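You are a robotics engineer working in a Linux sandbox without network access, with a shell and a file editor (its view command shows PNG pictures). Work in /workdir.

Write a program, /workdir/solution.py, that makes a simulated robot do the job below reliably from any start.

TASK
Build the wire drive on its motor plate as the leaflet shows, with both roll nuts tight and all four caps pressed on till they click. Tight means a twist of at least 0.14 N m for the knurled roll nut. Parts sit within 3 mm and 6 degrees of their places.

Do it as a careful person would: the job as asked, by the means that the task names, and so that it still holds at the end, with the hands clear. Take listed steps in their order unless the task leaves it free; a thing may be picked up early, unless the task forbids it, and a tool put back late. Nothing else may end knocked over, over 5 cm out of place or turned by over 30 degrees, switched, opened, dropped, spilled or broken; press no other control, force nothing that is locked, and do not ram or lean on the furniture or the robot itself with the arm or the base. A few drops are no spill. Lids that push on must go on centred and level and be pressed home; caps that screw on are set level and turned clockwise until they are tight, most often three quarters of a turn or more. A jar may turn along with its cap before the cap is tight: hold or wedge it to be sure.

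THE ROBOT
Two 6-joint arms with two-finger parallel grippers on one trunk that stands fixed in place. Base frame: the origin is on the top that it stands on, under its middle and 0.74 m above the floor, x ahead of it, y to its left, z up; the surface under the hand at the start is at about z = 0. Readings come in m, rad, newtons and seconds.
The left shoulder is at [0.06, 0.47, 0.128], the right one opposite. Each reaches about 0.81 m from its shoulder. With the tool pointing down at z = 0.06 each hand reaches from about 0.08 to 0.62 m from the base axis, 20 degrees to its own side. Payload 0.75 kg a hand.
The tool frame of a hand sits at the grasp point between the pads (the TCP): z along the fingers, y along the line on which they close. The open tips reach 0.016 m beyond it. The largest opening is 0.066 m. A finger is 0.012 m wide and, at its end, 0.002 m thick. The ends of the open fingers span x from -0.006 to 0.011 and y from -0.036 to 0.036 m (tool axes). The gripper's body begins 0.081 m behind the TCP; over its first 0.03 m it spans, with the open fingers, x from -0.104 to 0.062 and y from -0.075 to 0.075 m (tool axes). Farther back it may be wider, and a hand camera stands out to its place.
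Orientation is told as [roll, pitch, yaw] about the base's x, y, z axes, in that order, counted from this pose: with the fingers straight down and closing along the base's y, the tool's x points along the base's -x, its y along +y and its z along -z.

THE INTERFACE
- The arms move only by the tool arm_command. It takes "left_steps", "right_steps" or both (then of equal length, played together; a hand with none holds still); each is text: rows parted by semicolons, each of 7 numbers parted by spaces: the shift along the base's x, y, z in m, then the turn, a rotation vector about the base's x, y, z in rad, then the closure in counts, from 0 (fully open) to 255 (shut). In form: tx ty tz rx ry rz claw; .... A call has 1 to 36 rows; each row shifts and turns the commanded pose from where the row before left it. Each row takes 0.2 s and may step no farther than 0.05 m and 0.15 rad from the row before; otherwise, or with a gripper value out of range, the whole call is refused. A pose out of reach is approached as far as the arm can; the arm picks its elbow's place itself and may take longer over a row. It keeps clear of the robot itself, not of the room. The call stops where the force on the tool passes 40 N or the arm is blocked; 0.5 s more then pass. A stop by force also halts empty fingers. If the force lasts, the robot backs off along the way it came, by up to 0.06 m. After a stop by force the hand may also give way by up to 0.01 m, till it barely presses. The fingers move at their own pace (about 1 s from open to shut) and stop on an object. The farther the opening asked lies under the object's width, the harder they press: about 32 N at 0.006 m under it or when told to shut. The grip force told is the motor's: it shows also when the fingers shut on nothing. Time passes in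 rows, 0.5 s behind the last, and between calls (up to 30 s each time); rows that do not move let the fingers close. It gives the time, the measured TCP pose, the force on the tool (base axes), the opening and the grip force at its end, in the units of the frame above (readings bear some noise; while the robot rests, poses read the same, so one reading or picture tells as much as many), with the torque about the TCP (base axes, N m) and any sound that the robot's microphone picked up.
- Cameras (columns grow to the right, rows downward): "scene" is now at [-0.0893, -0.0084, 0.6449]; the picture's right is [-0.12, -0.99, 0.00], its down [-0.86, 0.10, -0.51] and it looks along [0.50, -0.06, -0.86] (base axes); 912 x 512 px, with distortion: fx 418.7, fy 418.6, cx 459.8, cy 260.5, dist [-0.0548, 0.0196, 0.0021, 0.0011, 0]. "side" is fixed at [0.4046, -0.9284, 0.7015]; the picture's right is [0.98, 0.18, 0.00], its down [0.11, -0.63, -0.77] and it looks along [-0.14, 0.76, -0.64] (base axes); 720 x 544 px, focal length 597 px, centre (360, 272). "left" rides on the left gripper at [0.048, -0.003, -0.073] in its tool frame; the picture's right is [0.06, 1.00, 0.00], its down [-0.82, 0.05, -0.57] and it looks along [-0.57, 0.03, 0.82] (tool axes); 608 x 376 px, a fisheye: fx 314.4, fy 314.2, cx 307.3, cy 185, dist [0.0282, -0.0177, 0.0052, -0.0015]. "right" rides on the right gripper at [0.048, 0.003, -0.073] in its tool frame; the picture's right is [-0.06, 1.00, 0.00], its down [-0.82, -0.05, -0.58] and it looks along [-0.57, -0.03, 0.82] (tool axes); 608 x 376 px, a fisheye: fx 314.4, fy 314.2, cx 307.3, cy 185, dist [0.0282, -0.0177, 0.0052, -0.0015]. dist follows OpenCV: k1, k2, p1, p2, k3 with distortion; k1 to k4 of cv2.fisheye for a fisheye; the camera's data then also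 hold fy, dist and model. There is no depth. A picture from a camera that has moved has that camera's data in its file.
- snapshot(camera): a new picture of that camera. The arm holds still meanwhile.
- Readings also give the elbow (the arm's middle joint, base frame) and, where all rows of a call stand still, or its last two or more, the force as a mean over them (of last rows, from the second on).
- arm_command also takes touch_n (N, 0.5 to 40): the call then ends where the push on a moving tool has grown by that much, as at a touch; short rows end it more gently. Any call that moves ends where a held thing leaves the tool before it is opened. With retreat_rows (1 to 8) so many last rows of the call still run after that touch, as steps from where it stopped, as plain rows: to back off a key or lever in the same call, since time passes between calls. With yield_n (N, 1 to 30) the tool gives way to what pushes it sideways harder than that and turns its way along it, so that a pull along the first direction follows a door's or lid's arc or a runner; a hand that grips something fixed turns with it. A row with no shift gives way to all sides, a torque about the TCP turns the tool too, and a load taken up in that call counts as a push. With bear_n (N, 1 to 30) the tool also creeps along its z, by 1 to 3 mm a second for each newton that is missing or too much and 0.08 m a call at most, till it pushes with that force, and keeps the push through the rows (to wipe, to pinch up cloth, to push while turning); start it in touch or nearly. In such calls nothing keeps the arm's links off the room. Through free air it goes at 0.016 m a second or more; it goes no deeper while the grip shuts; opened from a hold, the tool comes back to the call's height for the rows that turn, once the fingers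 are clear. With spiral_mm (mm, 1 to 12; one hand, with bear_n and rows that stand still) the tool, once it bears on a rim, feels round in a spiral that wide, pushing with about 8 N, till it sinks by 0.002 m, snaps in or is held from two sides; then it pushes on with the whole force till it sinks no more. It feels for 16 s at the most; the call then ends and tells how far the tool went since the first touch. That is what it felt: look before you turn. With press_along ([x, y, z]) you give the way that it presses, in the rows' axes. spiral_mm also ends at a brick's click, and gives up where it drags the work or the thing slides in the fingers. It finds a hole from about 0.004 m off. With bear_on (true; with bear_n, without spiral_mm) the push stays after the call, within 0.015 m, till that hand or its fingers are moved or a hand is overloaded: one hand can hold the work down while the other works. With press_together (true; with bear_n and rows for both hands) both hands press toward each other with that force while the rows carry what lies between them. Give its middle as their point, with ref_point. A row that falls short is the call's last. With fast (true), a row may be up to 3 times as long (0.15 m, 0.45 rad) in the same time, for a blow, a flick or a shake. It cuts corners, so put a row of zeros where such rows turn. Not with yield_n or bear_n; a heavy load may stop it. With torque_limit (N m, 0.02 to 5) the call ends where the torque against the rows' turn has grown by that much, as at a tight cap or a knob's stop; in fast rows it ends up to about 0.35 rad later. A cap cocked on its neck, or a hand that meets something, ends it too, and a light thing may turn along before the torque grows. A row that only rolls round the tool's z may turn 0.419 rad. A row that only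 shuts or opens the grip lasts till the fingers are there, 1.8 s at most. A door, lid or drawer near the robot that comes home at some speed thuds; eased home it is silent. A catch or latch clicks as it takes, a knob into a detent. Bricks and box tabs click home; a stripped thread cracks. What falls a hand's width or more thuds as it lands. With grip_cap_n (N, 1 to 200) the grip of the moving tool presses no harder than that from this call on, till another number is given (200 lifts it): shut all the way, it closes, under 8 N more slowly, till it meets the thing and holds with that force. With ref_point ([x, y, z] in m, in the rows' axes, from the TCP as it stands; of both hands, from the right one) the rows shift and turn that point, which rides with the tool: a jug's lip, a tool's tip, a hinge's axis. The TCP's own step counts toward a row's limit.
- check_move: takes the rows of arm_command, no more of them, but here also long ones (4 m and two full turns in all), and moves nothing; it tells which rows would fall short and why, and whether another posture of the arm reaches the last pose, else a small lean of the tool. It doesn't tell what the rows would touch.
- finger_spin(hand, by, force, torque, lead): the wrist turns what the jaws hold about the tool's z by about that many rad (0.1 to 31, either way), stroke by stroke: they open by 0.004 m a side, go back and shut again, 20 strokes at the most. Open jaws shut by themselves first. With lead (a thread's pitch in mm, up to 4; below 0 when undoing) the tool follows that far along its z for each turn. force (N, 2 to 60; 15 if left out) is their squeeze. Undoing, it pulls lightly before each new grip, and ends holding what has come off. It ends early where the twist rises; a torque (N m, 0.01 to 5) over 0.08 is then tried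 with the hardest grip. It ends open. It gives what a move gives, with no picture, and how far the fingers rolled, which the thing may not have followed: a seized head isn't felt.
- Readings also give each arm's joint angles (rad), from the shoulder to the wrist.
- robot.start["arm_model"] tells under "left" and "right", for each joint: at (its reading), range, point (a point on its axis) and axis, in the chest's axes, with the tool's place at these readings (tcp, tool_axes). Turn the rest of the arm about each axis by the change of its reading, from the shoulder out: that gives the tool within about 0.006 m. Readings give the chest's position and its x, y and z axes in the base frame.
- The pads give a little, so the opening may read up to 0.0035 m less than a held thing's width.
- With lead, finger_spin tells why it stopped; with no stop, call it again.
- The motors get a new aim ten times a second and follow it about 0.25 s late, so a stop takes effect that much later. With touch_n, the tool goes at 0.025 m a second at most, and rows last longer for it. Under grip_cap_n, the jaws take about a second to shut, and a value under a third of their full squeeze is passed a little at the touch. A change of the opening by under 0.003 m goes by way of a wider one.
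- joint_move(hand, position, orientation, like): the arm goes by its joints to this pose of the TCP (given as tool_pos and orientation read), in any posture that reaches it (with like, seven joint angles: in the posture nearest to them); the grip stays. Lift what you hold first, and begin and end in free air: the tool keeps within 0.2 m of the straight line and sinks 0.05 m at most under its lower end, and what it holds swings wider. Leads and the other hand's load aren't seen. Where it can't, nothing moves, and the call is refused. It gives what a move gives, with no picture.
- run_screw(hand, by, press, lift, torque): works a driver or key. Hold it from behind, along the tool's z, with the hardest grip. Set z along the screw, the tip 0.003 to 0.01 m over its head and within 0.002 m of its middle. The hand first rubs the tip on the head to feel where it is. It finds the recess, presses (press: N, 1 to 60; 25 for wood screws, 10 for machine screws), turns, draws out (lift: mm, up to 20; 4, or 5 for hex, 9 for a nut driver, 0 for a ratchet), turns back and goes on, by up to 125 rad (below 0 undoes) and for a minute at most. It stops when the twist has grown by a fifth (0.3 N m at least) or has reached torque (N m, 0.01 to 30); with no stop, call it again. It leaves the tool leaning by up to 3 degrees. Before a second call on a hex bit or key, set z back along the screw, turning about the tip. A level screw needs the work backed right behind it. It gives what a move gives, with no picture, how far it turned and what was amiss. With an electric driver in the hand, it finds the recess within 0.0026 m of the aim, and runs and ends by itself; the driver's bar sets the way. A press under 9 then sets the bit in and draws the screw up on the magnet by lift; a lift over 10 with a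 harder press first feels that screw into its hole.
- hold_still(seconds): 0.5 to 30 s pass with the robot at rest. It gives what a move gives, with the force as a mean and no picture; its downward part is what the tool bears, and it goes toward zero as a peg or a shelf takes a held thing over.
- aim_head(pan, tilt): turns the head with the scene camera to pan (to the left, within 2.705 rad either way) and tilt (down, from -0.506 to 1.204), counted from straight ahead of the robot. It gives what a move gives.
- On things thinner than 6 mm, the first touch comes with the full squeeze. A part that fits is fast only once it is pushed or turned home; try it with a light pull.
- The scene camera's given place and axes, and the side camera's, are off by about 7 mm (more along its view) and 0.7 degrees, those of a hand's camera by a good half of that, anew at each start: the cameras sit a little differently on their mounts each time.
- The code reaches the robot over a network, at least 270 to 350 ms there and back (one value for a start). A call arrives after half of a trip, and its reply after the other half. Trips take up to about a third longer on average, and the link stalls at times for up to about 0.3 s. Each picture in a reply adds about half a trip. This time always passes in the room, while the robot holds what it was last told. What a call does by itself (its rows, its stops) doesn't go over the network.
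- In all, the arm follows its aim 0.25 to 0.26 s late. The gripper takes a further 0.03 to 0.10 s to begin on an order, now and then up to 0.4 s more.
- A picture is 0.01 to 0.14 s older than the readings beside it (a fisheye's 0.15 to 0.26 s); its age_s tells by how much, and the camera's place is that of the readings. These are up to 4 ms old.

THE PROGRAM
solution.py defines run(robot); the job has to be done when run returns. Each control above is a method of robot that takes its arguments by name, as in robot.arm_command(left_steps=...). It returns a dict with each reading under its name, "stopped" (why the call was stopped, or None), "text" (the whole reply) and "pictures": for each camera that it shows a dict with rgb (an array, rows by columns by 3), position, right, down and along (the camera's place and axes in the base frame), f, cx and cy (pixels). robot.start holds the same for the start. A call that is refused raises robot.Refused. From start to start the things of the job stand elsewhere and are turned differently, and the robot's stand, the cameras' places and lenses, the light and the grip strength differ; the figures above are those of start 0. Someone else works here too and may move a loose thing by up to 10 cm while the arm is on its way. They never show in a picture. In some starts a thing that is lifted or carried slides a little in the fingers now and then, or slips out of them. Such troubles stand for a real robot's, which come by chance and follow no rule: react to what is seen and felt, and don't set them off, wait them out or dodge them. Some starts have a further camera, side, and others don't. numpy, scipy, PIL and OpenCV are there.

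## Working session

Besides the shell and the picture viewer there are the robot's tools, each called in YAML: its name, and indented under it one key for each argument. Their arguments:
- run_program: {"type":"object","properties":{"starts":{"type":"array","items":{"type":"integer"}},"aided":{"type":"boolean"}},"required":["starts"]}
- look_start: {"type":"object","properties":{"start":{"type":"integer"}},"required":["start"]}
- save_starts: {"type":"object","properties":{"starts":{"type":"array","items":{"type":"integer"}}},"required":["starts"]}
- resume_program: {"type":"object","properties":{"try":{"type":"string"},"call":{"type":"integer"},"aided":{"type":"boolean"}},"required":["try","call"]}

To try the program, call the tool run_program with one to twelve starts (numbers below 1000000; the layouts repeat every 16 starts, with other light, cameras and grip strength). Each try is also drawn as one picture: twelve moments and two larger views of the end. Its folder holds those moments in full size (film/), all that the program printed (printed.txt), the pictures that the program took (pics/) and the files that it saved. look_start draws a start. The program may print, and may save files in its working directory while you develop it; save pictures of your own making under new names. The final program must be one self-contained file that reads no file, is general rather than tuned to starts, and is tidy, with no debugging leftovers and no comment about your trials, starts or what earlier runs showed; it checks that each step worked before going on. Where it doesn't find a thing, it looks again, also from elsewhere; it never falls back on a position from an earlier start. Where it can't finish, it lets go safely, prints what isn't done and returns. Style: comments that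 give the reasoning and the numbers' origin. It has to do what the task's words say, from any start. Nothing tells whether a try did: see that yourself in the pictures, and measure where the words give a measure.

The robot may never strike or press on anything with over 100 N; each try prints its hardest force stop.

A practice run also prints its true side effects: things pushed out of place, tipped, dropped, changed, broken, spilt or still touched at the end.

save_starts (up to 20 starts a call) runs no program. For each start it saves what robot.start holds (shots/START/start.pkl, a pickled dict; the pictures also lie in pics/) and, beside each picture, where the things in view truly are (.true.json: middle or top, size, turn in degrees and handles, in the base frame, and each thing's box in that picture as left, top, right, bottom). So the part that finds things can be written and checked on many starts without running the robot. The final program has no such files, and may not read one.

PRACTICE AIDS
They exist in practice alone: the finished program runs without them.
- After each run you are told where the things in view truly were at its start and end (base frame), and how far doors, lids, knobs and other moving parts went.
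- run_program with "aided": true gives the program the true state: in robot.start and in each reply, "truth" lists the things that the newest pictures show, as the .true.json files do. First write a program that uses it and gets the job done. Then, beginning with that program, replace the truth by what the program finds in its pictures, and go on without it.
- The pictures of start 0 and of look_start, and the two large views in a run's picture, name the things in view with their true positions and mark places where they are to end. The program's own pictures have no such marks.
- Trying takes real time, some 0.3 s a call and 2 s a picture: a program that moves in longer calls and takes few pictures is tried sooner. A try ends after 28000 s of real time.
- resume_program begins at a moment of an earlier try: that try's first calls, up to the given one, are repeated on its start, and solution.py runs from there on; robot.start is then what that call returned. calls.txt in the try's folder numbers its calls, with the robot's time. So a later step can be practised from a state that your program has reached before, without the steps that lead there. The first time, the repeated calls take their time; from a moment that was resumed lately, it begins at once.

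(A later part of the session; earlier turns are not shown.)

```bash
cd /workdir && cat src/i_finding.py
```

```text
from h_planning import *


# ----------------------------------------------------------------------------------------------
# Finding the plate, the leaflet and the parts
# ----------------------------------------------------------------------------------------------

def find_plate(picture):
    """Fits the plate to a picture from the head, beginning where its black sockets and its rim match best."""
    cell, half = 3 * MM, 50
    xs, ys = np.arange(-0.05, 0.7, cell), np.arange(-0.5, 0.5, cell)
    pixels = picture.project(apply(inverse(picture.told), grid(xs, ys, [PLATE_HEIGHT + 5 * MM])))
    above = cv2.remap(picture.rgb[..., 2].astype(np.float32), pixels.reshape(len(xs), len(ys), 2).astype(np.float32),
                      None, cv2.INTER_LINEAR, borderMode=cv2.BORDER_REPLICATE)
    above = cv2.GaussianBlur(np.log(above + 15), (0, 0), 1.0)
    span = np.arange(-half, half + 1) * cell
    points, size = grid(span, span, [0.5 * MM]), (len(span), len(span))
    black = Shape(solid for solid in PLATE.solids if solid.material == MATERIAL["black"]).distance(points) < 2 * MM
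    beyond_rim = Shape(PLATE.solids[:1]).distance(points - 3 * MM * UP)
    pattern, mask = np.where(black, -2.0, 0.5 * (beyond_rim > 0)), beyond_rim < 12 * MM
    guesses = []
    for yaw in range(-180, 180, 4):
        turn = cv2.getRotationMatrix2D((half, half), yaw, 1)
        template, weight = (cv2.warpAffine(layer.reshape(size).astype(np.float32), turn, size) for layer in (pattern, mask))
        scores = np.nan_to_num(cv2.matchTemplate(above, template, cv2.TM_CCOEFF_NORMED, mask=weight), posinf=0)
        i, j = np.unravel_index(np.where(scores < 1, scores, 0).argmax(), scores.shape)
        guesses.append((scores[i, j], pose((xs[i + half], ys[j + half], PLATE_HEIGHT), rot_z(yaw * DEG))))
    return max((fit_edges(picture, [(PLATE, np.eye(4))], inverse(picture.told) @ guess,
                          sure(0.02, 0.02, 0.007, 0.012, 0.012, 0.1), search=6)
                for _, guess in sorted(guesses, key=lambda guess: -guess[0])[:5]), key=lambda fit: fit.score)


def find_leaflet(picture, plate):
    """The leaflet's pose in the plate's frame: it stands some 0.2 m behind it, more or less to one side."""
    def best_fit(starts, search):
        return max((fit_edges(picture, [(LEAFLET, np.eye(4))], start, sure(0.03, 0.03, 0.001, 0.003, 0.003, 0.04),
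                              search=search, widths=(4, 2.5, 1.2)) for start in starts), key=lambda fit: fit.score).frame

    rough = best_fit([plate @ pose((0.19, y, -PLATE_HEIGHT)) for y in np.arange(-0.2, 0.21, 0.04)], 16)
    # A printed frame runs 10 mm inside the card's edge and may have caught the fit.
    return inverse(plate) @ best_fit([rough @ pose((x * MM, 0, 0)) for x in (-14, -7, 0, 7)], 0)


class View:
    """A hand camera's picture with the arm's readings at that time."""

    def __init__(self, arm):
        self.arm, self.angles, self.width = arm, arm.angles, arm.width
        self.picture = Picture(arm.robot.snapshot(camera=arm.side)["pictures"][arm.side])

    @property
    def camera(self):
        return self.arm.tool_at(self.angles) @ self.arm.mount

    def fingers(self, shapes=(FINGER, FINGER_ROOT)):
        return [(shape, inverse(self.arm.mount) @ at) for at in finger_poses(self.width) for shape in shapes]

    def seen(self, bodies):
        to_camera = inverse(self.camera)
        return [(shape, to_camera @ at) for shape, at in bodies]

    def expect(self, frame, *sigmas):
        """A pose in the camera's axes, and the information about it: its doubt (base axes) joins the calibration's."""
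        slopes, expected = Calibration.slopes(self.arm, self.angles, frame)
        spread = np.kron(np.eye(2), frame[:3, :3].T) * sigmas
        return expected, np.linalg.inv(2 * slopes @ self.arm.doubt @ slopes.T + spread @ spread.T)


def find_fingers(view):
    """The tool's pose in its camera. From a wrong distance, the edges of the fingers' windows attract the fit."""
    fingers, told = [(FINGER, at) for at in finger_poses(view.width)], inverse(view.arm.told_mount)
    prior, fits = sure(0.004, 0.004, 0.004, 0.006, 0.006, 0.006), []
    for depth in np.arange(-12, 13, 3) * MM:
        fit = Fit(shifted(told, depth * UP))
        for search, widths in ((40, (8, 5, 3)), (0, (3, 1.2))):
            fit = fit_edges(view.picture, fingers, fit.frame, prior, [(FINGER_ROOT, fit.frame @ at) for _, at in fingers],
                            search=search, creases=0, centre=told, widths=widths)
        fits.append(fit)
    return max(fits, key=lambda fit: fit.score)


def bare_table(arm, tool, width, bench, step):
    """For every `step`-th pixel of a hand's camera: 1 where it should show the table, 2 for an arm's sole, else 0."""
    camera = tool @ arm.mount
    rows, columns = (np.arange(step / 2 - 0.5, size, step) for size in (arm.lens.height, arm.lens.width))
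    rays = arm.lens.rays(grid(rows, columns)[:, ::-1])
    screens = bench.screens() + [(shape, tool @ at) for at in finger_poses(width) for shape in (FINGER, FINGER_ROOT)]
    hidden_beyond = cast([(shape, inverse(camera) @ at) for shape, at in screens], rays)[0]
    distance = camera[2, 3] / np.maximum(-rays @ camera[2, :3], 1e-6)
    points = apply(camera, rays * distance[:, None])
    bare = (distance < np.minimum(hidden_beyond, 3 * camera[2, 3])) & bench.on_table(points, 0.01)
    return (bare * (1 + (bench.from_feet(points) < SOLE.radius + 4 * MM))).reshape(len(rows), len(columns)).astype(np.uint8)


def open_around(arm, tool, bench, points):
    """How much open table the hand's camera would show around each point, and how far off the point is."""
    step = 8
    margins = cv2.distanceTransform(np.pad(bare_table(arm, tool, arm.OPEN, bench, step), 1), cv2.DIST_L2, 3) * step
    points = apply(inverse(tool @ arm.mount), points)
    distance = np.linalg.norm(points, axis=1)
    pixels = (arm.lens.project(points) / step + 0.5).astype(np.float32)
    margin = cv2.remap(margins, pixels[None], None, cv2.INTER_LINEAR)[0] - step / 2
    return margin * distance / arm.lens.focal[0], distance


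class Lookouts:
    """Poses from which the hands overlook the table, with the patches of it that each one shows well."""

    def __init__(self, arms, bench):
        patches = grid(np.arange(-0.08, 0.68, 0.015), np.arange(-0.66, 0.661, 0.015), [5 * MM])
        within_reach = (bench.from_feet(patches) > 0.105) & (bench.from_feet(patches) < 0.66)
        self.patches, self.poses, shown = patches[within_reach & bench.on_table(patches, 0.02)], [], []
        room = bench.room()
        for arm in arms:
            for waist, radius, yaw in grid(np.arange(-40, 111, 15) * DEG, [0.22, 0.3, 0.38, 0.46, 0.54],
                                           np.array([0, -60, 60, -120, 120]) * DEG):
                heading = rot_z(-waist * np.sign(arm.kinematics.shoulder[1]))
                for height in (0.14, 0.19):
                    tool = pose(arm.kinematics.shoulder * (1, 1, 0) + heading @ (radius, 0, height),
                                heading @ rot_z(yaw) @ FINGERS_DOWN)
                    if at_ease(arm, room, tool) and at_ease(arm, room, shifted(tool, -0.02 * UP)):
                        self.poses.append((arm, tool))
                        shown.append(self.shown_from(arm, tool, bench))
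                        break
        self.shown = np.array(shown)

    def shown_from(self, arm, tool, bench):
        """A patch counts as shown when it is near, seen steeply, and has 18 mm of open table around it."""
        margin, distance = open_around(arm, tool, bench, self.patches)
        return (margin > 18 * MM) & (distance < min(0.34, 1.5 * (tool @ arm.mount)[2, 3]))


def merit(kind, fit):
    """A part's score, raised for the gears: many edges of their teeth are too fine to be seen."""
    return fit.score * (1.3 if kind in (PINION, GEAR) else 1.0)


def evidence(kind, fit):
    """Tells how a part lies. Edges are summed, since a plain top would fit an underside as well as its own edges do."""
    return (merit(kind, fit) - 0.4) * fit.count


def ball(radius):
    return cv2.getStructuringElement(cv2.MORPH_ELLIPSE, (2 * radius + 1, 2 * radius + 1))


def ramp(values, low, high):
    return np.clip((values - low) / (high - low), 0, 1)


class Scan:
    """The blobs that a view shows on the bare table, and what they are."""

    # Hue and its spread in degrees, and the saturation that is left under the palest light.
    PAINTS = {"red": (3, 15, 0.3), "orange": (22, 16, 0.4), "yellow": (48, 17, 0.4), "brass": (50, 24, 0.25), "green": (135, 35, 0.3)}

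    def __init__(self, view, bench):
        self.view, self.camera, picture = view, view.camera, view.picture
        self.others = view.fingers() + view.seen(bench.screens() + bench.soles)
        coarse = bare_table(view.arm, view.arm.tool_at(view.angles), view.width, bench, 4)
        ground = cv2.resize(coarse, (picture.width, picture.height), interpolation=cv2.INTER_NEAREST)
        self.bare, sole = cv2.erode(np.minimum(ground, 1), ball(6)), cv2.dilate(ground // 2, ball(6))

        # Any part has edges of over 12 levels per pixel; scuffs and soft shadows stay under half of that.
        sharp = (np.sqrt(sum(np.square(slope).sum(axis=2) for slope in gradients(picture))) > 12).view(np.uint8)
        image = cv2.GaussianBlur(picture.rgb.astype(np.float32) / 255, (0, 0), 0.7)
        open_table = (self.bare > sole + cv2.dilate(sharp, ball(12))).astype(np.float32) + 1e-4
        table = cv2.blur(image * open_table[..., None], (121, 121)) / cv2.blur(open_table, (121, 121))[..., None]
        relative = np.log((image + 0.04) / (table + 0.04))
        brightness, bluer = np.exp(relative.mean(axis=2)), relative[..., 2] - relative[..., 0]
        # A part may stand hard by a sole and overlap it in the picture, so only what is dark there is left out.
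        self.murky = self.bare & cv2.dilate(sole & (brightness < 0.65), ball(1))
        self.bare -= self.murky
        # Bare steel may be as bright as the table, but it is less blue. So are deep shadows, which must not count.
        tinted = np.abs(bluer) > 0.15 + 0.3 * np.maximum(1 - brightness, 0)
        marks = cv2.morphologyEx((sharp | tinted) * self.bare, cv2.MORPH_CLOSE, ball(3))
        filled = cv2.drawContours(marks, cv2.findContours(marks, cv2.RETR_EXTERNAL, cv2.CHAIN_APPROX_SIMPLE)[0], -1, 1, -1)
        count, self.labels, self.boxes, middles = cv2.connectedComponentsWithStats(
            cv2.dilate(cv2.erode(filled, ball(3)), ball(2)))
        rays = picture.rays(np.nan_to_num(middles)) @ self.camera[:3, :3].T
        distances = (8 * MM - self.camera[2, 3]) / rays[:, 2]
        self.places = self.camera[:3, 3] + rays * distances[:, None]
        self.sizes = np.sqrt(self.boxes[:, 4]) * distances / picture.focal[0]
        self.blobs = [blob for blob in range(1, count) if 11 * MM < self.sizes[blob] < 0.1 and distances[blob] < 0.45]
        self.cut = set(np.unique(self.labels[cv2.erode(self.bare, ball(3), borderValue=0) == 0]))

        # How well each pixel goes with each material, from 0 to 1.
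        hue, saturation, _ = cv2.split(cv2.cvtColor(image, cv2.COLOR_RGB2HSV))
        self.looks = {name: ramp(saturation, least / 2, least) * ramp(np.abs(wrap(hue - middle, 360)), 1.3 * spread, 0.7 * spread)
                      for name, (middle, spread, least) in self.PAINTS.items()}
        self.looks["blue"] = ramp(bluer, 0.1, 0.25)
        plain = 1 - np.max([self.looks["blue"]] + [self.looks[name] * ramp(saturation, 0.3, 0.6) for name in self.PAINTS], axis=0)
        self.looks.update(black=plain * ramp(brightness, 0.9, 0.6), white=plain * ramp(brightness, 0.3, 0.6),
                          **dict.fromkeys(("steel", "base", "hole"), plain))

    def sketch(self, kind, frame):
        """A small picture of a part's materials (255 for none) and the pixel of its first corner."""
        seen = inverse(self.camera) @ frame
        corners = self.view.picture.project(apply(seen, kind.shape.corners))
        origin = np.floor(corners.min(axis=0)).astype(int)
        sketch = np.full(np.ceil(corners.max(axis=0) - origin).astype(int)[::-1] + 1, 255, np.uint8)
        solids = kind.shape.solids
        outlines = np.split(np.rint(corners - origin).astype(np.int32), np.cumsum([len(solid.corners) for solid in solids]))
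        for i in np.argsort(-np.linalg.norm(apply(seen, [solid.centre for solid in solids]), axis=1)):
            cv2.fillConvexPoly(sketch, cv2.convexHull(outlines[i]), solids[i].material)
        return sketch, origin

    def under(self, part):
        """The share of a part that is in plain view, and the blob that covers it there (0 for none)."""
        if np.linalg.norm(part.frame[:3, 3] - self.camera[:3, 3]) > 0.6:
            return 0.0, 0
        sketch, origin = self.sketch(part.kind, part.frame)
        bare, labels = (cv2.warpAffine(layer.astype(np.uint8), np.c_[np.eye(2), -origin], sketch.shape[::-1])[sketch < 255]
                        for layer in (self.bare, self.labels))
        counts = np.bincount(labels[bare > 0], minlength=1).astype(float)
        counts[0] /= 5
        return bare.mean(), counts.argmax()

    def likeness(self, blob, kind, frame, reach):
        """How well a part covers a blob with its own colours (1 at best), and its pose after the best shift."""
        sketch, origin = self.sketch(kind, frame)
        move = np.c_[np.eye(2), reach - origin]
        size = tuple(np.add(sketch.shape[::-1], 2 * reach).tolist())
        inside, against = (cv2.warpAffine(layer.astype(np.float32), move, size)
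                           for layer in (self.labels == blob, self.bare - self.murky / 2))
        scores = sum(cv2.matchTemplate(inside * (1 + cv2.warpAffine(self.looks[MATERIALS[material]], move, size)) - against,
                                       (sketch == material).astype(np.float32), cv2.TM_CCORR)
                     for material in np.unique(sketch) if material < 255)
        shift = np.array(np.unravel_index(scores.argmax(), scores.shape)[::-1]) - reach
        middle, picture = apply(frame, kind.shape.centre), self.view.picture
        ray = self.camera[:3, :3] @ picture.rays(picture.project(apply(inverse(self.camera), middle)) + shift)
        place = self.camera[:3, 3] + ray * (middle[2] - self.camera[2, 3]) / ray[2]
        return float(scores.max() / max(self.boxes[blob, 4], np.sum(sketch < 255))), shifted(frame, place - middle)

    def weigh(self, blob, part):
        """How well a part explains a blob by both its edges and its colours, and the fit of those edges."""
        kind = part.kind
        expected, prior = self.view.expect(part.frame, 0.004, 0.004, 0.002, 0.01, 0.01, 0.15 if part.period else 0.001)
        fit = fit_edges(self.view.picture, [(kind.shape, np.eye(4))], expected, prior, self.others, search=6, widths=(3, 2, 1.2))
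        return merit(kind, fit) * self.likeness(blob, kind, self.camera @ fit.frame, 0)[0], fit

    def identify(self, blob, models):
        """The part that explains a blob best, and its fit. `models` are parts as they might lie, at the origin."""
        guesses = []
        for model in models:
            for yaw in np.arange(0, model.period or 0.01, min(model.period / 3, 15 * DEG) or 1):
                frame = pose(self.places[blob] * (1, 1, 0), rot_z(yaw)) @ model.frame
                score, frame = self.likeness(blob, model.kind, frame, 4 + self.boxes[blob, 2:4].max() // 3)
                guesses.append((Thing(model.kind, frame, score), model))
        fits, tried = {}, []
        for guess, model in sorted(guesses, key=lambda pair: -pair[0].score):
            if tried.count(model) < 3 and len(tried) < 7 + 2 * sum(other.tilt > 0.1 for other in models):
                tried.append(model)
                guess.score, fits[guess] = self.weigh(blob, guess)
        best = max(fits, key=lambda guess: guess.score)
        rivals = [guess for guess in fits if guess.is_toppled(best) and guess.score > 0.7 * best.score]
        best = max([best] + rivals, key=lambda guess: evidence(guess.kind, fits[guess]))
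        best.move_to(self.camera @ fits[best].frame)
        return best, fits[best]
```

```bash
cd /workdir && cat src/h_planning.py
```

```text
from g_bench import *


# ----------------------------------------------------------------------------------------------
# Planning: which arm grips a part how, and by which way it travels
# ----------------------------------------------------------------------------------------------

MOST_LEAN = 20 * DEG                           # of the hand as it fits a part
RAIL = grid([-0.03, 0.03], np.linspace(-0.075, 0.075, 5), [-0.06])     # the robot keeps these 0.11 m off its shoulders' axes
CLEAR = 28 * MM                                # a hand that has let go is clear of all parts so far up
HOVER = 22 * MM                                # a part waits this far over what it will meet first


class Grasp:
    """The tool's pose in a part's frame. It may lean about the line on which the fingers close."""

    def __init__(self, grip, yaw, lean):
        self.grip, self.lean = grip, lean
        turn = rot_z(yaw) @ rot_y(lean) @ FINGERS_DOWN
        bite = 3 * MM                          # the pads bear this far behind their ends
        height = bite * abs(math.cos(lean)) + FINGERTIP_HALF * abs(math.sin(lean))
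        self.frame = pose(grip.point + height * UP - turn @ (FINGERTIP - bite * UP), turn)


# A way to take a part up: the fingers come down at `opening` and stay at least `least` from all else.
Pick = namedtuple("Pick", "cost arm grasp opening least")
# One carry. `goal` is where the part is left: its seat if `final`, or else a spot on the table from which it goes on.
Plan = namedtuple("Plan", "cost pick goal final")


def lean_of(tool):
    return angle_between(tool[:3, 2], -UP)


def finger_height(tool, opening):
    return min(apply(tool @ at, FINGER.corners)[:, 2].min() for at in finger_poses(opening))


def posture_cost(arm, tool, rise):
    """Infinite unless the arm reaches a pose and can rise straight from it; it grows towards the limits."""
    low, high = arm.angles_for(tool, 0.15), arm.angles_for(shifted(tool, rise * UP), 0.15)
    if low is None or high is None:
        return math.inf
    shunned = sum(4 * math.exp(-np.sum(np.square(step_between(other, tool) / np.repeat([0.04, 0.5], 3))))
                  for other in arm.shunned if np.abs(other - tool)[:3, 3].max() < 0.08)
    rail = apply(arm.kinematics.tool(low), RAIL) - arm.kinematics.shoulder
    cramped = 500 * max(arm.too_close(low), 0.118 - np.linalg.norm(rail[:, :2], axis=1).min())
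    return 4 * max(0.0, 0.7 - high[2]) + 0.15 * abs(low[5]) + 2 * max(0.0, abs(low[5]) - 2.6) + shunned + cramped


def crowding_cost(room, tool, opening, least):
    """Infinite where the fingers would come within `least` of something, on the way down or at its end."""
    fingers, hand = np.min([room.gaps(shifted(tool, rise * UP), opening) for rise in (0, 0.015, 0.04)], axis=0)
    if fingers < least or hand < least + 2 * MM:
        return math.inf
    return 4 * math.exp(-(fingers - least) / (3 * MM)) + 4 * math.exp(-(hand - least) / (8 * MM))


def at_ease(arm, room, tool):
    """Whether the open hand has ample room at a pose, and the arm is well within its limits."""
    return posture_cost(arm, tool, 0.0) < 3 and min(room.gaps(tool, arm.OPEN)) > 0.028


def grasps_of(part):
    """The grasps from above that keep the fingers off the table and off the rest of the part."""
    itself = Room(apply(part.frame, part.kind.shape.cloud))
    for grip in part.kind.grips:
        for yaw, lean in grid(grip.yaws, np.arange(-180, 180, 10) * DEG):
            grasp = Grasp(grip, yaw, lean)
            tool = part.frame @ grasp.frame
            if lean_of(tool) < 56 * DEG:
                lift = max(0.0, 2.2 * MM - finger_height(tool, grip.wide))
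                tool = shifted(tool, lift * UP)
                grasp.frame = inverse(part.frame) @ tool
                if lift < 3 * MM and all(crowding_cost(itself, tool, opening, -1 * MM) < math.inf
                                         for opening in np.linspace(grip.width + 2 * MM, grip.wide, 3)):
                    yield grasp


def pick_options(arms, room, part):
    """The ways to take up a part, the cheapest first. Only where there is no other may the fingers brush past things."""
    room, options = room.around(part.frame[:3, 3]), []
    reachable = [(posture_cost(arm, part.frame @ grasp.frame, 0.035), arm, grasp) for grasp in grasps_of(part) for arm in arms]
    for least in (2 * MM, 0.5 * MM, -2 * MM):
        for cost, arm, grasp in reachable:
            tool, opening = part.frame @ grasp.frame, grasp.grip.wide if least > 1 * MM else grasp.grip.loose
            if cost < math.inf:
                cost += crowding_cost(room, tool, opening, least) + lean_of(tool) / (20 * DEG) + 1.5 * (not grasp.grip.fitting)
            if cost < math.inf:
                options.append(Pick(cost + 5 * (2 - least / MM), arm, grasp, opening, least))
        if any(option.cost < 8 for option in options):
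            break
    return sorted(options, key=lambda option: option.cost)


class Seating:
    """The ways to bring a kind of part to its seat (in the base frame)."""

    def __init__(self, room, kind, seat):
        self.room, self.kind, self.seat, self.known = room.around(seat[:3, 3]), kind, seat, {}

    def best(self, arm, grasp):
        """The cost and the part's pose for the best of the turns in which it fits its seat."""
        # A nut is spun about the tool's axis, so that must be the nut's too.
        if not grasp.grip.fitting or abs(grasp.lean) > (0 if self.kind is NUT else MOST_LEAN) + 0.01:
            return math.inf, None
        options = []
        for turn in np.arange(0, 2 * math.pi - 0.01, self.kind.period or 15 * DEG):
            goal = self.seat @ pose(rotation=rot_z(turn))
            tool = goal @ grasp.frame
            key = arm, grasp.grip, grasp.lean, round(yaw_of(tool) / (5 * DEG))
                cost = posture_cost(arm, tool, self.kind.lead + HOVER) + abs(grasp.lean) / (10 * DEG)
                if cost < math.inf:
                    cost += crowding_cost(self.room, tool, grasp.grip.loose, 0.5 * MM)
                self.known[key] = cost
            options.append((self.known[key], goal))
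        return min(options, key=lambda option: option[0])


def free_spots(room, radius):
    """Spots on the table with room for a part and a hand, and a cost for their being cramped."""
    spots = grid(np.arange(0.08, 0.5, 0.015), np.arange(-0.42, 0.421, 0.015))
    any_thing = cKDTree(room.points[:, :2]).query(spots)[0] - radius
    tall_thing = cKDTree(room.points[room.points[:, 2] > 0.05, :2]).query(spots)[0]
    costs = 4 * np.exp(-any_thing / 0.015) + 12 * np.exp(-tall_thing / 0.03)
    usable = (any_thing > 0.012) & (tall_thing > 0.04)
    return spots[usable], costs[usable]


def best_release(kind, grip, tool):
    """The cost and pose for letting go of a part on the table, where `tool` is the hand's pose in its frame.

    If the hand can't lean far enough to stand it upright, it is left to topple to as near upright as may be.
    """
    turns = np.array([np.eye(3)] + [rot_y(lean) @ FINGERS_DOWN @ tool[:3, :3].T for lean in np.arange(-55, 56, 5) * DEG])
    options = [(math.inf, np.eye(4))]
    for turn, end in zip(turns, kind.toppled(turns[:, 2])):
        lie, tilt = kind.resting(turn), angle_between(end, UP)
        hand = lie @ tool
        if lean_of(hand) < 56 * DEG and finger_height(hand, grip.wide) > 1 * MM and apply(hand, HAND.corners)[:, 2].min() > 6 * MM:
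            fall = angle_between(turn[2], end)
            options.append((10 * (tilt > 0.1) + tilt / (10 * DEG) + fall / (12 * DEG) + lean_of(hand) / (30 * DEG), lie))
    return min(options, key=lambda option: option[0])


def find_spot(arm, room, kind, grip, tool, near):
    """A pose on the table, near a place and handy for the arm, in which to leave a part. None if there is none."""
    lie = best_release(kind, grip, tool)[1]
    spots, costs = free_spots(room, kind.shape.radius + 0.015 * (lie[2, 2] < 0.99))
    reach = np.linalg.norm(spots - arm.kinematics.shoulder[:2], axis=1)
    costs = costs + 5 * np.linalg.norm(spots - near[:2], axis=1) + np.interp(reach, [0.18, 0.3, 0.45, 0.6], [4, 0, 0, 4])
    options = [(math.inf, None)]
    for i in np.argsort(costs)[:200:8]:
        for yaw in np.arange(0, 360, 30) * DEG:
            goal = pose((*spots[i], 0), rot_z(yaw)) @ lie
            cost = costs[i] + posture_cost(arm, goal @ tool, 0.035)
            if cost < min(option[0] for option in options):
                options.append((cost + crowding_cost(room, goal @ tool, grip.wide, 4 * MM), goal))
    return min(options, key=lambda option: option[0])[1]


def plan_righting(room, part, picks):
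    """The carry that brings a toppled part nearest to upright."""
    costs = [pick.cost + best_release(part.kind, pick.grasp.grip, pick.grasp.frame)[0] for pick in picks]
    for i in np.argsort(costs)[:20]:
        goal = find_spot(picks[i].arm, room, part.kind, picks[i].grasp.grip, picks[i].grasp.frame, part.middle)
        if goal is not None:
            return Plan(costs[i], picks[i], goal, False)
    raise Setback("no way found to stand the %s up" % part.kind.name)


def plan_carry(arms, room, part, seat):
    """The best next carry for a part: to its seat if one grasp does it well, or else to a handier spot."""
    picks = pick_options(arms, room, part)
    if not picks:
        raise Setback("no hand can get at the " + part.kind.name)
    if part.tilt > 0.1:
        return plan_righting(room, part, picks)
    seating, best = Seating(room, part.kind, seat), Plan(math.inf, None, None, False)
    for pick in picks:
        if pick.cost < best.cost:
            more, goal = seating.best(pick.arm, pick.grasp)
            if pick.cost + more < best.cost:
                best = Plan(pick.cost + more, pick, goal, True)

    # From a free spot, the arm that reaches the seat best can take the part upright and at any yaw.
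    grip = part.kind.grips[0]
    onward = {arm: min(seating.best(arm, Grasp(grip, yaw, 0.0))[0] for yaw in grip.yaws) + 2.0 for arm in arms}
    if picks[0].cost + min(onward.values()) < best.cost:
        spots, costs = free_spots(room, np.linalg.norm((part.kind.shape.corners - grip.point)[:, :2], axis=1).max())
        reaches = {arm: np.linalg.norm(spots - arm.kinematics.shoulder[:2], axis=1) for arm in arms}
        costs = costs + 3 * np.linalg.norm(spots - part.frame[:2, 3], axis=1) + 3 * np.linalg.norm(spots - seat[:2, 3], axis=1)
        costs = costs + np.min([onward[arm] + np.interp(reach, [0.18, 0.28, 0.52, 0.575, 0.58], [3, 0, 0, 1, 50])
                                for arm, reach in reaches.items()], axis=0)
        for giver in arms:
            handy = np.argsort(costs + np.interp(reaches[giver], [0.18, 0.28, 0.52, 0.575, 0.66], [3, 0, 0, 1, 6]))[:12]
            for pick in [pick for pick in picks if pick.arm is giver][:12]:
                for i, yaw in ((i, yaw) for i in handy for yaw in np.arange(0, 360, 30) * DEG):
                    if pick.cost + costs[i] >= best.cost:
                        continue
                    goal = pose((*spots[i], 0), rot_z(yaw))
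                    total = pick.cost + costs[i] + posture_cost(giver, goal @ pick.grasp.frame, 0.035)
                    if total < best.cost:
                        total += crowding_cost(room, goal @ pick.grasp.frame, pick.grasp.grip.wide, 4 * MM)
                    if total < best.cost:
                        best = Plan(total, pick, goal, False)
    if best.pick is None:
        raise Setback("no way found to bring the %s to its seat" % part.kind.name)
    return best


def climb(arm, tool, height):
    """Joint angles that raise the tool to a height, as straight up as the arm's reach allows."""
    path = []
    inward = unit((arm.kinematics.shoulder - tool[:3, 3]) * (1, 1, 0))
    while tool[2, 3] < height - 1e-4:
        tool = arm.above(tool, min(0.025, height - tool[2, 3]))
        for _ in range(12):
            angles = arm.angles_for(tool)
            if angles is not None and angles[2] > 0.4:
                break
            tool = shifted(tool, 5 * MM * inward)
        else:
            break
        path.append(angles)
    return path


def between(first, second):
    count = max(1, math.ceil(np.max(np.abs(second - first) / (0.08, 0.08, 0.12, 0.14, 0.12, 0.135))))
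    return [first + (second - first) * (i + 1) / count for i in range(count)]


def route(arm, room, goal, load=None):
    """Joint angles from here to a pose: up, across and down, higher and closer in only where that is needed."""
    end = arm.reach(goal)

    def drawn_in(angles, radius):
        tool = arm.tool_at(angles)
        outward = (tool[:3, 3] - arm.kinematics.shoulder) * (1, 1, 0)
        reach = np.linalg.norm(outward)
        result = arm.angles_for(shifted(tool, outward * (np.clip(reach, 0.22, radius) / reach - 1)), 0.0)
        return angles if result is None else result

    def least_gap(path):
        tools = [arm.tool_at(angles) for angles in path]
        return min(min(*room.gaps(tool, arm.opening), room.gap_of(load.kind.shape, tool @ load.frame) if load else 1.0)
                   for tool in tools)

    options = []
    low = [(0.085, 0.7)] if load else []       # a part that is carried low can't fall far
    for height, radius in low + list(grid([0.17, 0.24, 0.32], [0.7, 0.45, 0.33, 0.23])):
        up = [arm.angles] + climb(arm, arm.tool, height)
        down = [end] + climb(arm, goal, max(height, min(0.17, goal[2, 3] + 0.02)))
        corners = [up[-1], drawn_in(up[-1], radius), drawn_in(down[-1], radius), down[-1]]
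        across = [angles for first, second in zip(corners, corners[1:]) if np.abs(second - first).max() > 1e-4
                  for angles in between(first, second)] or [down[-1]]
        options.append((least_gap(across), up[1:] + across + down[-2::-1]))
        if options[-1][0] > 18 * MM:
            break
    gap, path = max(options, key=lambda option: option[0])
    if gap < 4 * MM:
        raise Setback("the %s arm has no clear way" % arm.side)
    return path
```

```bash
cd /workdir && cat src/d_models.py; cat dev/build.py; python3 dev/lint.py
```

```text
from c_edges import *


# ----------------------------------------------------------------------------------------------
# The kit, the hand and the surroundings. All sizes are in mm, measured by fitting these very
# shapes to hand-camera pictures. The plate's frame has its origin in the middle guide's socket
# on the top face, with x towards the leaflet.
# ----------------------------------------------------------------------------------------------

PLATE_HEIGHT = 69 * MM


def plate_shape():
    def outline(z):
        angles = np.array([0, 26, 64, 90]) * DEG
        centres = ((82.1, 102.5), (-52.75, 102.5), (-52.75, -102.5), (82.1, -102.5))
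        return [(x + 9.2 * math.cos(a + k * math.pi / 2), y + 9.2 * math.sin(a + k * math.pi / 2), z)
                for k, (x, y) in enumerate(centres) for a in angles]

    def cheeks(x, y, yaw, half, inner, outer, height):
        """Two walls that face each other, each with its lead-in."""
        wall = Solid([rectangle(-half, half, inner, outer, 0), rectangle(-half, half, inner, outer, height - 2.35),
                      rectangle(-half, half, outer - 0.1, outer, height)], "black")
        return [wall.moved((x, y, 0), rot_z((yaw + turn) * DEG)) for turn in (0, 180)]

    solids = [Solid([outline(-6), outline(0)], "plate", 3.0), block(-66.1, 95.2, -122.2, 122.2, -70.5, -64.6, "base", 4.0),
              disc(9.25, 0, 3.1, "plate", -34), turned([(5.66, 0), (5.66, 19.7)], "plate", -34, corners=4),
              turned([(5.66, 19.7), (3.54, 22.2)], "steel", -34, corners=4)]
    for y in (-90, 0, 90):
        solids += cheeks(0, y, 0, 9.35, 9.5, 12.34, 8.4) + cheeks(0, y, 90, 9.5, 6.3, 9.35, 8.4)
    for side in (1, -1):
        solids += cheeks(25.9, 69 * side, 90, 3.6, 6.0, 9.7, 10.7)
        solids.append(block(19.9, 31.9, 69 * side - 3.6, 69 * side + 3.6, 0, 1.0, "black"))
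        for x in (46.4, 77.4):
            solids += cheeks(x, 84 * side, 0, 3.5, 8.65, 12.2, 19.8)
            solids.append(block(x - 3.5, x + 3.5, 84 * side - 8.65, 84 * side + 8.65, 0, 8.9, "black"))
        solids += [disc(3.15, 0, 1.2, "steel", -50.8, 100.7 * side), disc(8.4, 0, 3.1, "plate", 19, 40 * side),
                   disc(11.2, 0, 3.1, "plate", -20, 40 * side), disc(4.9, 0, 26, "plate", -20, 40 * side),
                   turned([(3.9, 26), (1.9, 30.3)], "steel", -20, 40 * side),
                   disc(9.5, 0, 3.1, "plate", 60, 20 * side), disc(3.9, 0, 28.9, "plate", 60, 20 * side),
                   turned([(3.9, 28.9), (2.05, 31.4)], "steel", 60, 20 * side)]
    return Shape(solids)


def teeth(count, root, tip, root_half, tip_half, height, material):
    tooth = Solid([[(root - 0.5, -root_half, z), (tip, -tip_half, z), (tip, tip_half, z), (root - 0.5, root_half, z)]
                   for z in (0, height)], material, 2.0)
    return [tooth.moved(rotation=rot_z(2 * math.pi * k / count)) for k in range(count)]


def bore(radius, top=None, corners=ROUND):
    """A bore's dark mouths, as plugs that stand a hair proud of the underside and, if it goes through, of the top."""
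    plugs = [(-0.03, 1.2)] + ([(top - 1.2, top + 0.03)] if top else [])
    return [turned([(radius, low), (radius, high)], "hole", corners=corners) for low, high in plugs]


def guide_solids(material, noses):
    return [block(-5.75, 5.75, -8.75, 8.75, 0, 30, material)] + [
        turned([(3.9, 8.75), (1.7, 8.75 + abs(length))], material).moved((0, 0, 18), rot_x(-math.copysign(90, length) * DEG))
        for length in noses]


def pressure_arm_solids(material, side):
    """The origin is the pivot. `side` is 1 for the arm on the left and -1 for its mirror image."""
    return [disc(8.8, 0, 21, material), *bore(4.3, 21),
            block(0, 45.6, -6.3, 6.3, 0, 8.6, material).moved(rotation=rot_z(math.atan2(20 * side, -41))),
            disc(9.3, 0, 9.3, material, -41, 20 * side),
            turned([(4.95, 9.3), (4.95, 25.8), (3.55, 28.5)], "steel", -41, 20 * side),
            block(-38.8, -29, 20 * side, 64 * side, 0, 8.6, material),
            block(-38.7, -29.1, 58 * side, 69.8 * side, 0, 20, material)]


def tensioner_solids():
    return [solid.moved((0, 0, 11), rot_y(90 * DEG)) for solid in (
        turned([(11.9, 16.85), (11.9, 33)], "red", corners=8), disc(8.1, -23.7, 16.85, "steel"),
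        turned([(11.9, -27.8), (11.9, -23.7)], "steel", corners=8), disc(3.9, -33, -27.8, "steel"))]


class Grip:
    """Where a part can be pinched: over (x, 0), with the fingertips down to the height `floor`.

    `yaw` is that of the hand, in degrees (0 closes along the part's y; None for any), `width` what lies between.
    """

    def __init__(self, width, floor, yaw=None, x=0.0, fitting=True):
        self.width, self.point = width * MM, np.array([x, 0, floor]) * MM
        self.yaws = np.arange(0, 360, 15) * DEG if yaw is None else np.array([yaw, yaw + 180]) * DEG
        self.wide = np.clip(width + 14, 36, 66) * MM           # the fingers come down so wide, with the part in view
        self.loose = self.width + 7 * MM       # and open no wider than this where room is short
        self.fitting = fitting                 # firm enough to fit the part, not just to move it


class Kind:
    """A kind of part. Its frame is under its bore or middle, turned as the plate's when it is fitted.

    `period` is the turn in degrees after which it looks the same (0: round), and `lead` how far above its seat
    it first meets its pin or socket. A `reversible` one fits as well when it has rolled over.
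    """

    def __init__(self, name, solids, period, lead, *grips, reversible=False):
        self.name, self.shape, self.grips, self.reversible = name, Shape(solids), grips, reversible
        self.period, self.lead = period * DEG, lead * MM
        self.size = 0.7 * self.shape.radius    # how far its edges typically lie from its middle

    def resting(self, turn):
        """Its pose when it is turned so, touches the table and has its middle over the origin."""
        return pose((*-(turn @ self.shape.centre)[:2], -np.min(self.shape.corners @ turn[2])), turn)

    @cached_property
    def levers(self):
        """Its corners, counted from its centre of mass."""
        points = grid(*np.linspace(self.shape.corners.min(axis=0), self.shape.corners.max(axis=0), 25).T)
        return self.shape.corners - points[self.shape.distance(points) < 0].mean(axis=0)

    def toppled(self, ups):
        """Which of its own directions point up in the end, when it is let go on the table with `ups` pointing up."""
        for step in np.linspace(0.05, 0.001, 600):
            lever = self.levers[np.argmin(ups @ self.levers.T, axis=1)]
            ups = unit(ups + step * unit(lever - ups * np.sum(lever * ups, axis=1, keepdims=True)))
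        return ups

    @cached_property
    def lies(self):
        """The poses in which it may lie after a fall, the upright one first."""
        ups = self.toppled(unit(np.random.default_rng(0).normal(size=(400, 3))))
        bearings = np.arctan2(ups[:, 1], ups[:, 0]) * (self.period > 3)
        turns = np.array([rot_y(-tilt) @ rot_z(-bearing) for tilt, bearing in zip(angle_between(ups, UP), bearings)])
        lies = [self.resting(np.eye(3))]
        for turn in turns:
            likely = np.mean(angle_between(turn[2], turns[:, 2]) < 3 * DEG) > 0.02
            rolled_over = self.reversible and np.min(self.levers @ turn[2]) > np.min(self.levers @ UP) - 2 * MM
            if likely and not rolled_over and min(angle_between(turn[2], lie[2, :3]) for lie in lies) > 8 * DEG:
                lies.append(self.resting(turn))
        return lies


PLATE = plate_shape()
PINION = Kind("motor pinion", [disc(13.9, 0, 8.4, "black"), disc(8.3, 8.4, 23.5, "black")] + bore(5.8, 23.5, corners=4)
              + teeth(16, 13.9, 17.9, 1.63, 0.25, 8.4, "black"), 90, 19.5, Grip(16.6, 11), Grip(35.4, 1, fitting=False))
GEAR = Kind("drive gear", [disc(23.8, 0, 9.6, "steel"), disc(10, 9.6, 21.2, "steel")] + bore(5.35, 21.2)
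            + teeth(26, 23.8, 27.8, 0.8, 0.4, 9.6, "steel"), 360 / 26, 27.5, Grip(20, 12), Grip(55.4, 1, fitting=False))
FEED_ROLL = Kind("feed roll", [disc(19.7, 0, 12, "steel"), disc(18.4, 10, 12.02, "red"), disc(11.9, 10, 12.04, "steel"),
                               disc(10.3, 10, 12.06, "hole")], 0, 12, Grip(40, 2), reversible=True)
NUT = Kind("roll nut", [turned([(10, 3.8), (13.3, 6.4), (13.3, 14.1), (12.6, 15.1)], "black"), disc(9.5, 0, 3.8, "black")]
           + bore(3.9), 0, 7, Grip(26, 4.5))
GUIDE_GRIPS = Grip(12, 16, 90), Grip(18, 23, 0, fitting=False)
OUTLET_GUIDE = Kind("outlet guide", guide_solids("brass", [16]), 360, 8.5, *GUIDE_GRIPS)
MIDDLE_GUIDE = Kind("middle guide", guide_solids("blue", [7, -7]), 180, 8.5, *GUIDE_GRIPS)
INLET_GUIDE = Kind("inlet guide", guide_solids("white", [-16]), 360, 8.5, *GUIDE_GRIPS)
YELLOW_ARM = Kind("yellow pressure arm", pressure_arm_solids("yellow", -1), 360, 28.5, Grip(17.6, 10.5))
ORANGE_ARM = Kind("orange pressure arm", pressure_arm_solids("orange", 1), 360, 28.5, Grip(17.6, 10.5))
PIVOT_CAP = Kind("pivot cap", [turned([(8.5, 0), (8.5, 10.7), (6.5, 13)], "white")] + bore(4.3), 0, 8, Grip(17, 2))
PRESSURE_ROLL = Kind("pressure roll", [disc(17.85, 0, 12, "steel"), disc(14.8, 9, 12.02, "base"),
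                                       disc(9, 9, 12.04, "steel"), disc(5.6, 9, 12.06, "hole")], 0, 20, Grip(36, 2),
                     reversible=True)
ROLL_CAP = Kind("roll cap", [turned([(9.9, 0), (9.9, 11), (7.9, 13.2)], "green")] + bore(5.3), 0, 8, Grip(20, 2))
TENSIONER = Kind("spring tensioner", tensioner_solids(), 360, 11, Grip(16.2, 4, 0, x=-2), reversible=True)
CAPS = PIVOT_CAP, ROLL_CAP


def seat_at(x, y, z, yaw=0.0):
    return pose(np.array([x, y, z]) * MM, rot_z(yaw * DEG))


# The leaflet's steps 2 to 11, each part with its seat on the plate.
STEPS = [(kind, seat_at(*seat)) for kind, *seats in (
    (PINION, (-34, 0, 3)),
    (GEAR, (-20, -40, 3, 3.5), (-20, 40, 3, -3.5)),            # so turned, their teeth pass between the pinion's
    (FEED_ROLL, (-20, -40, 13), (-20, 40, 13)),
    (NUT, (-20, -40, 25), (-20, 40, 25)),
    (OUTLET_GUIDE, (0, -90, 1)), (MIDDLE_GUIDE, (0, 0, 1)), (INLET_GUIDE, (0, 90, 1)),
    (YELLOW_ARM, (60, -20, 3)), (ORANGE_ARM, (60, 20, 3)),
    (PIVOT_CAP, (60, -20, 25), (60, 20, 25)),
    (PRESSURE_ROLL, (19, -40, 13), (19, 40, 13)),
    (ROLL_CAP, (19, -40, 25), (19, 40, 25)),
    (TENSIONER, (65, -84, 6), (65, 84, 6)),
) for seat in seats]
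KINDS = list(dict.fromkeys(kind for kind, _ in STEPS))

# One finger in the tool's axes, with its pad at y = 0: the wedge whose edges are fitted, and its rounder root.
FINGER = Shape([Solid([rectangle(-19.3, 18.3, 5.0, 24.6, -35), rectangle(-1.26, 8.69, 0, 1.7, 14.8)], "finger", 1.2)])
FINGER_ROOT = Shape([Solid([rectangle(-28, 31, 3, 25, -62), rectangle(-28, 31, 3, 25, -42),
                            rectangle(-22, 23, 3, 23, -32)], "unknown", 50)])
# What needs room, after the robot's description: a finger, and the rail, wrist, bracket and camera.
FINGER_HULL = Shape([Solid([rectangle(-28, 31, 0, 28, -81), rectangle(-28, 31, 0, 28, -42),
                            rectangle(-3, 10, 0, 2, 16)], "unknown", 50)])
HAND = Shape([block(-22, 28, -75, 75, -112, -81, "unknown", 50), block(-40, 35, -40, 40, -235, -105, "unknown", 50),
              block(-104, -30, -28, 28, -160, -90, "unknown", 50), block(25, 66, -14, 14, -100, -68, "unknown", 50)])
FINGERTIP = np.array([3.0, 0, 16.0]) * MM      # the middle of the fingers' ends
FINGERTIP_HALF = 5 * MM

# The leaflet is a card that leans away from the plate; its frame is in the middle of its foot.
LEAFLET_LEAN = rot_y(30 * DEG)
LEAFLET = Shape([block(0, 4, -210, 210, 0, 300, "white", 6.0).moved(rotation=LEAFLET_LEAN)])


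def finger_poses(width):
    return [pose((0, width / 2, 0)), pose((0, -width / 2, 0), np.diag([1.0, -1.0, 1.0]))]
"""build.py [final] [python statements appended to a dev build]"""
import sys, glob, re
final = sys.argv[1:2] == ['final']
out = ''
for f in sorted(glob.glob('/workdir/src/[a-z]_*.py')):
    s = re.sub(r'^from [a-z]_\w+ import \*\n', '', open(f).read())
    if final: s = ''.join(l for l in s.splitlines(True) if not l.rstrip().endswith('# dev'))
    out += s
if not final: out += open('/workdir/dev/z_debug.py').read() + '\n'.join(sys.argv[1:]) + '\n'
open('/workdir/solution.py', 'w').write(out); compile(out, 'solution.py', 'exec'); print(len(out.splitlines()), 'lines')
unused ['persistent_id', 'persistent_load']
self.? []
long [1018, 1232, 1237, 1290, 1342, 1568, 1602, 1605, 1652, 1795, 1821, 1861, 1894, 1984, 2151]
```

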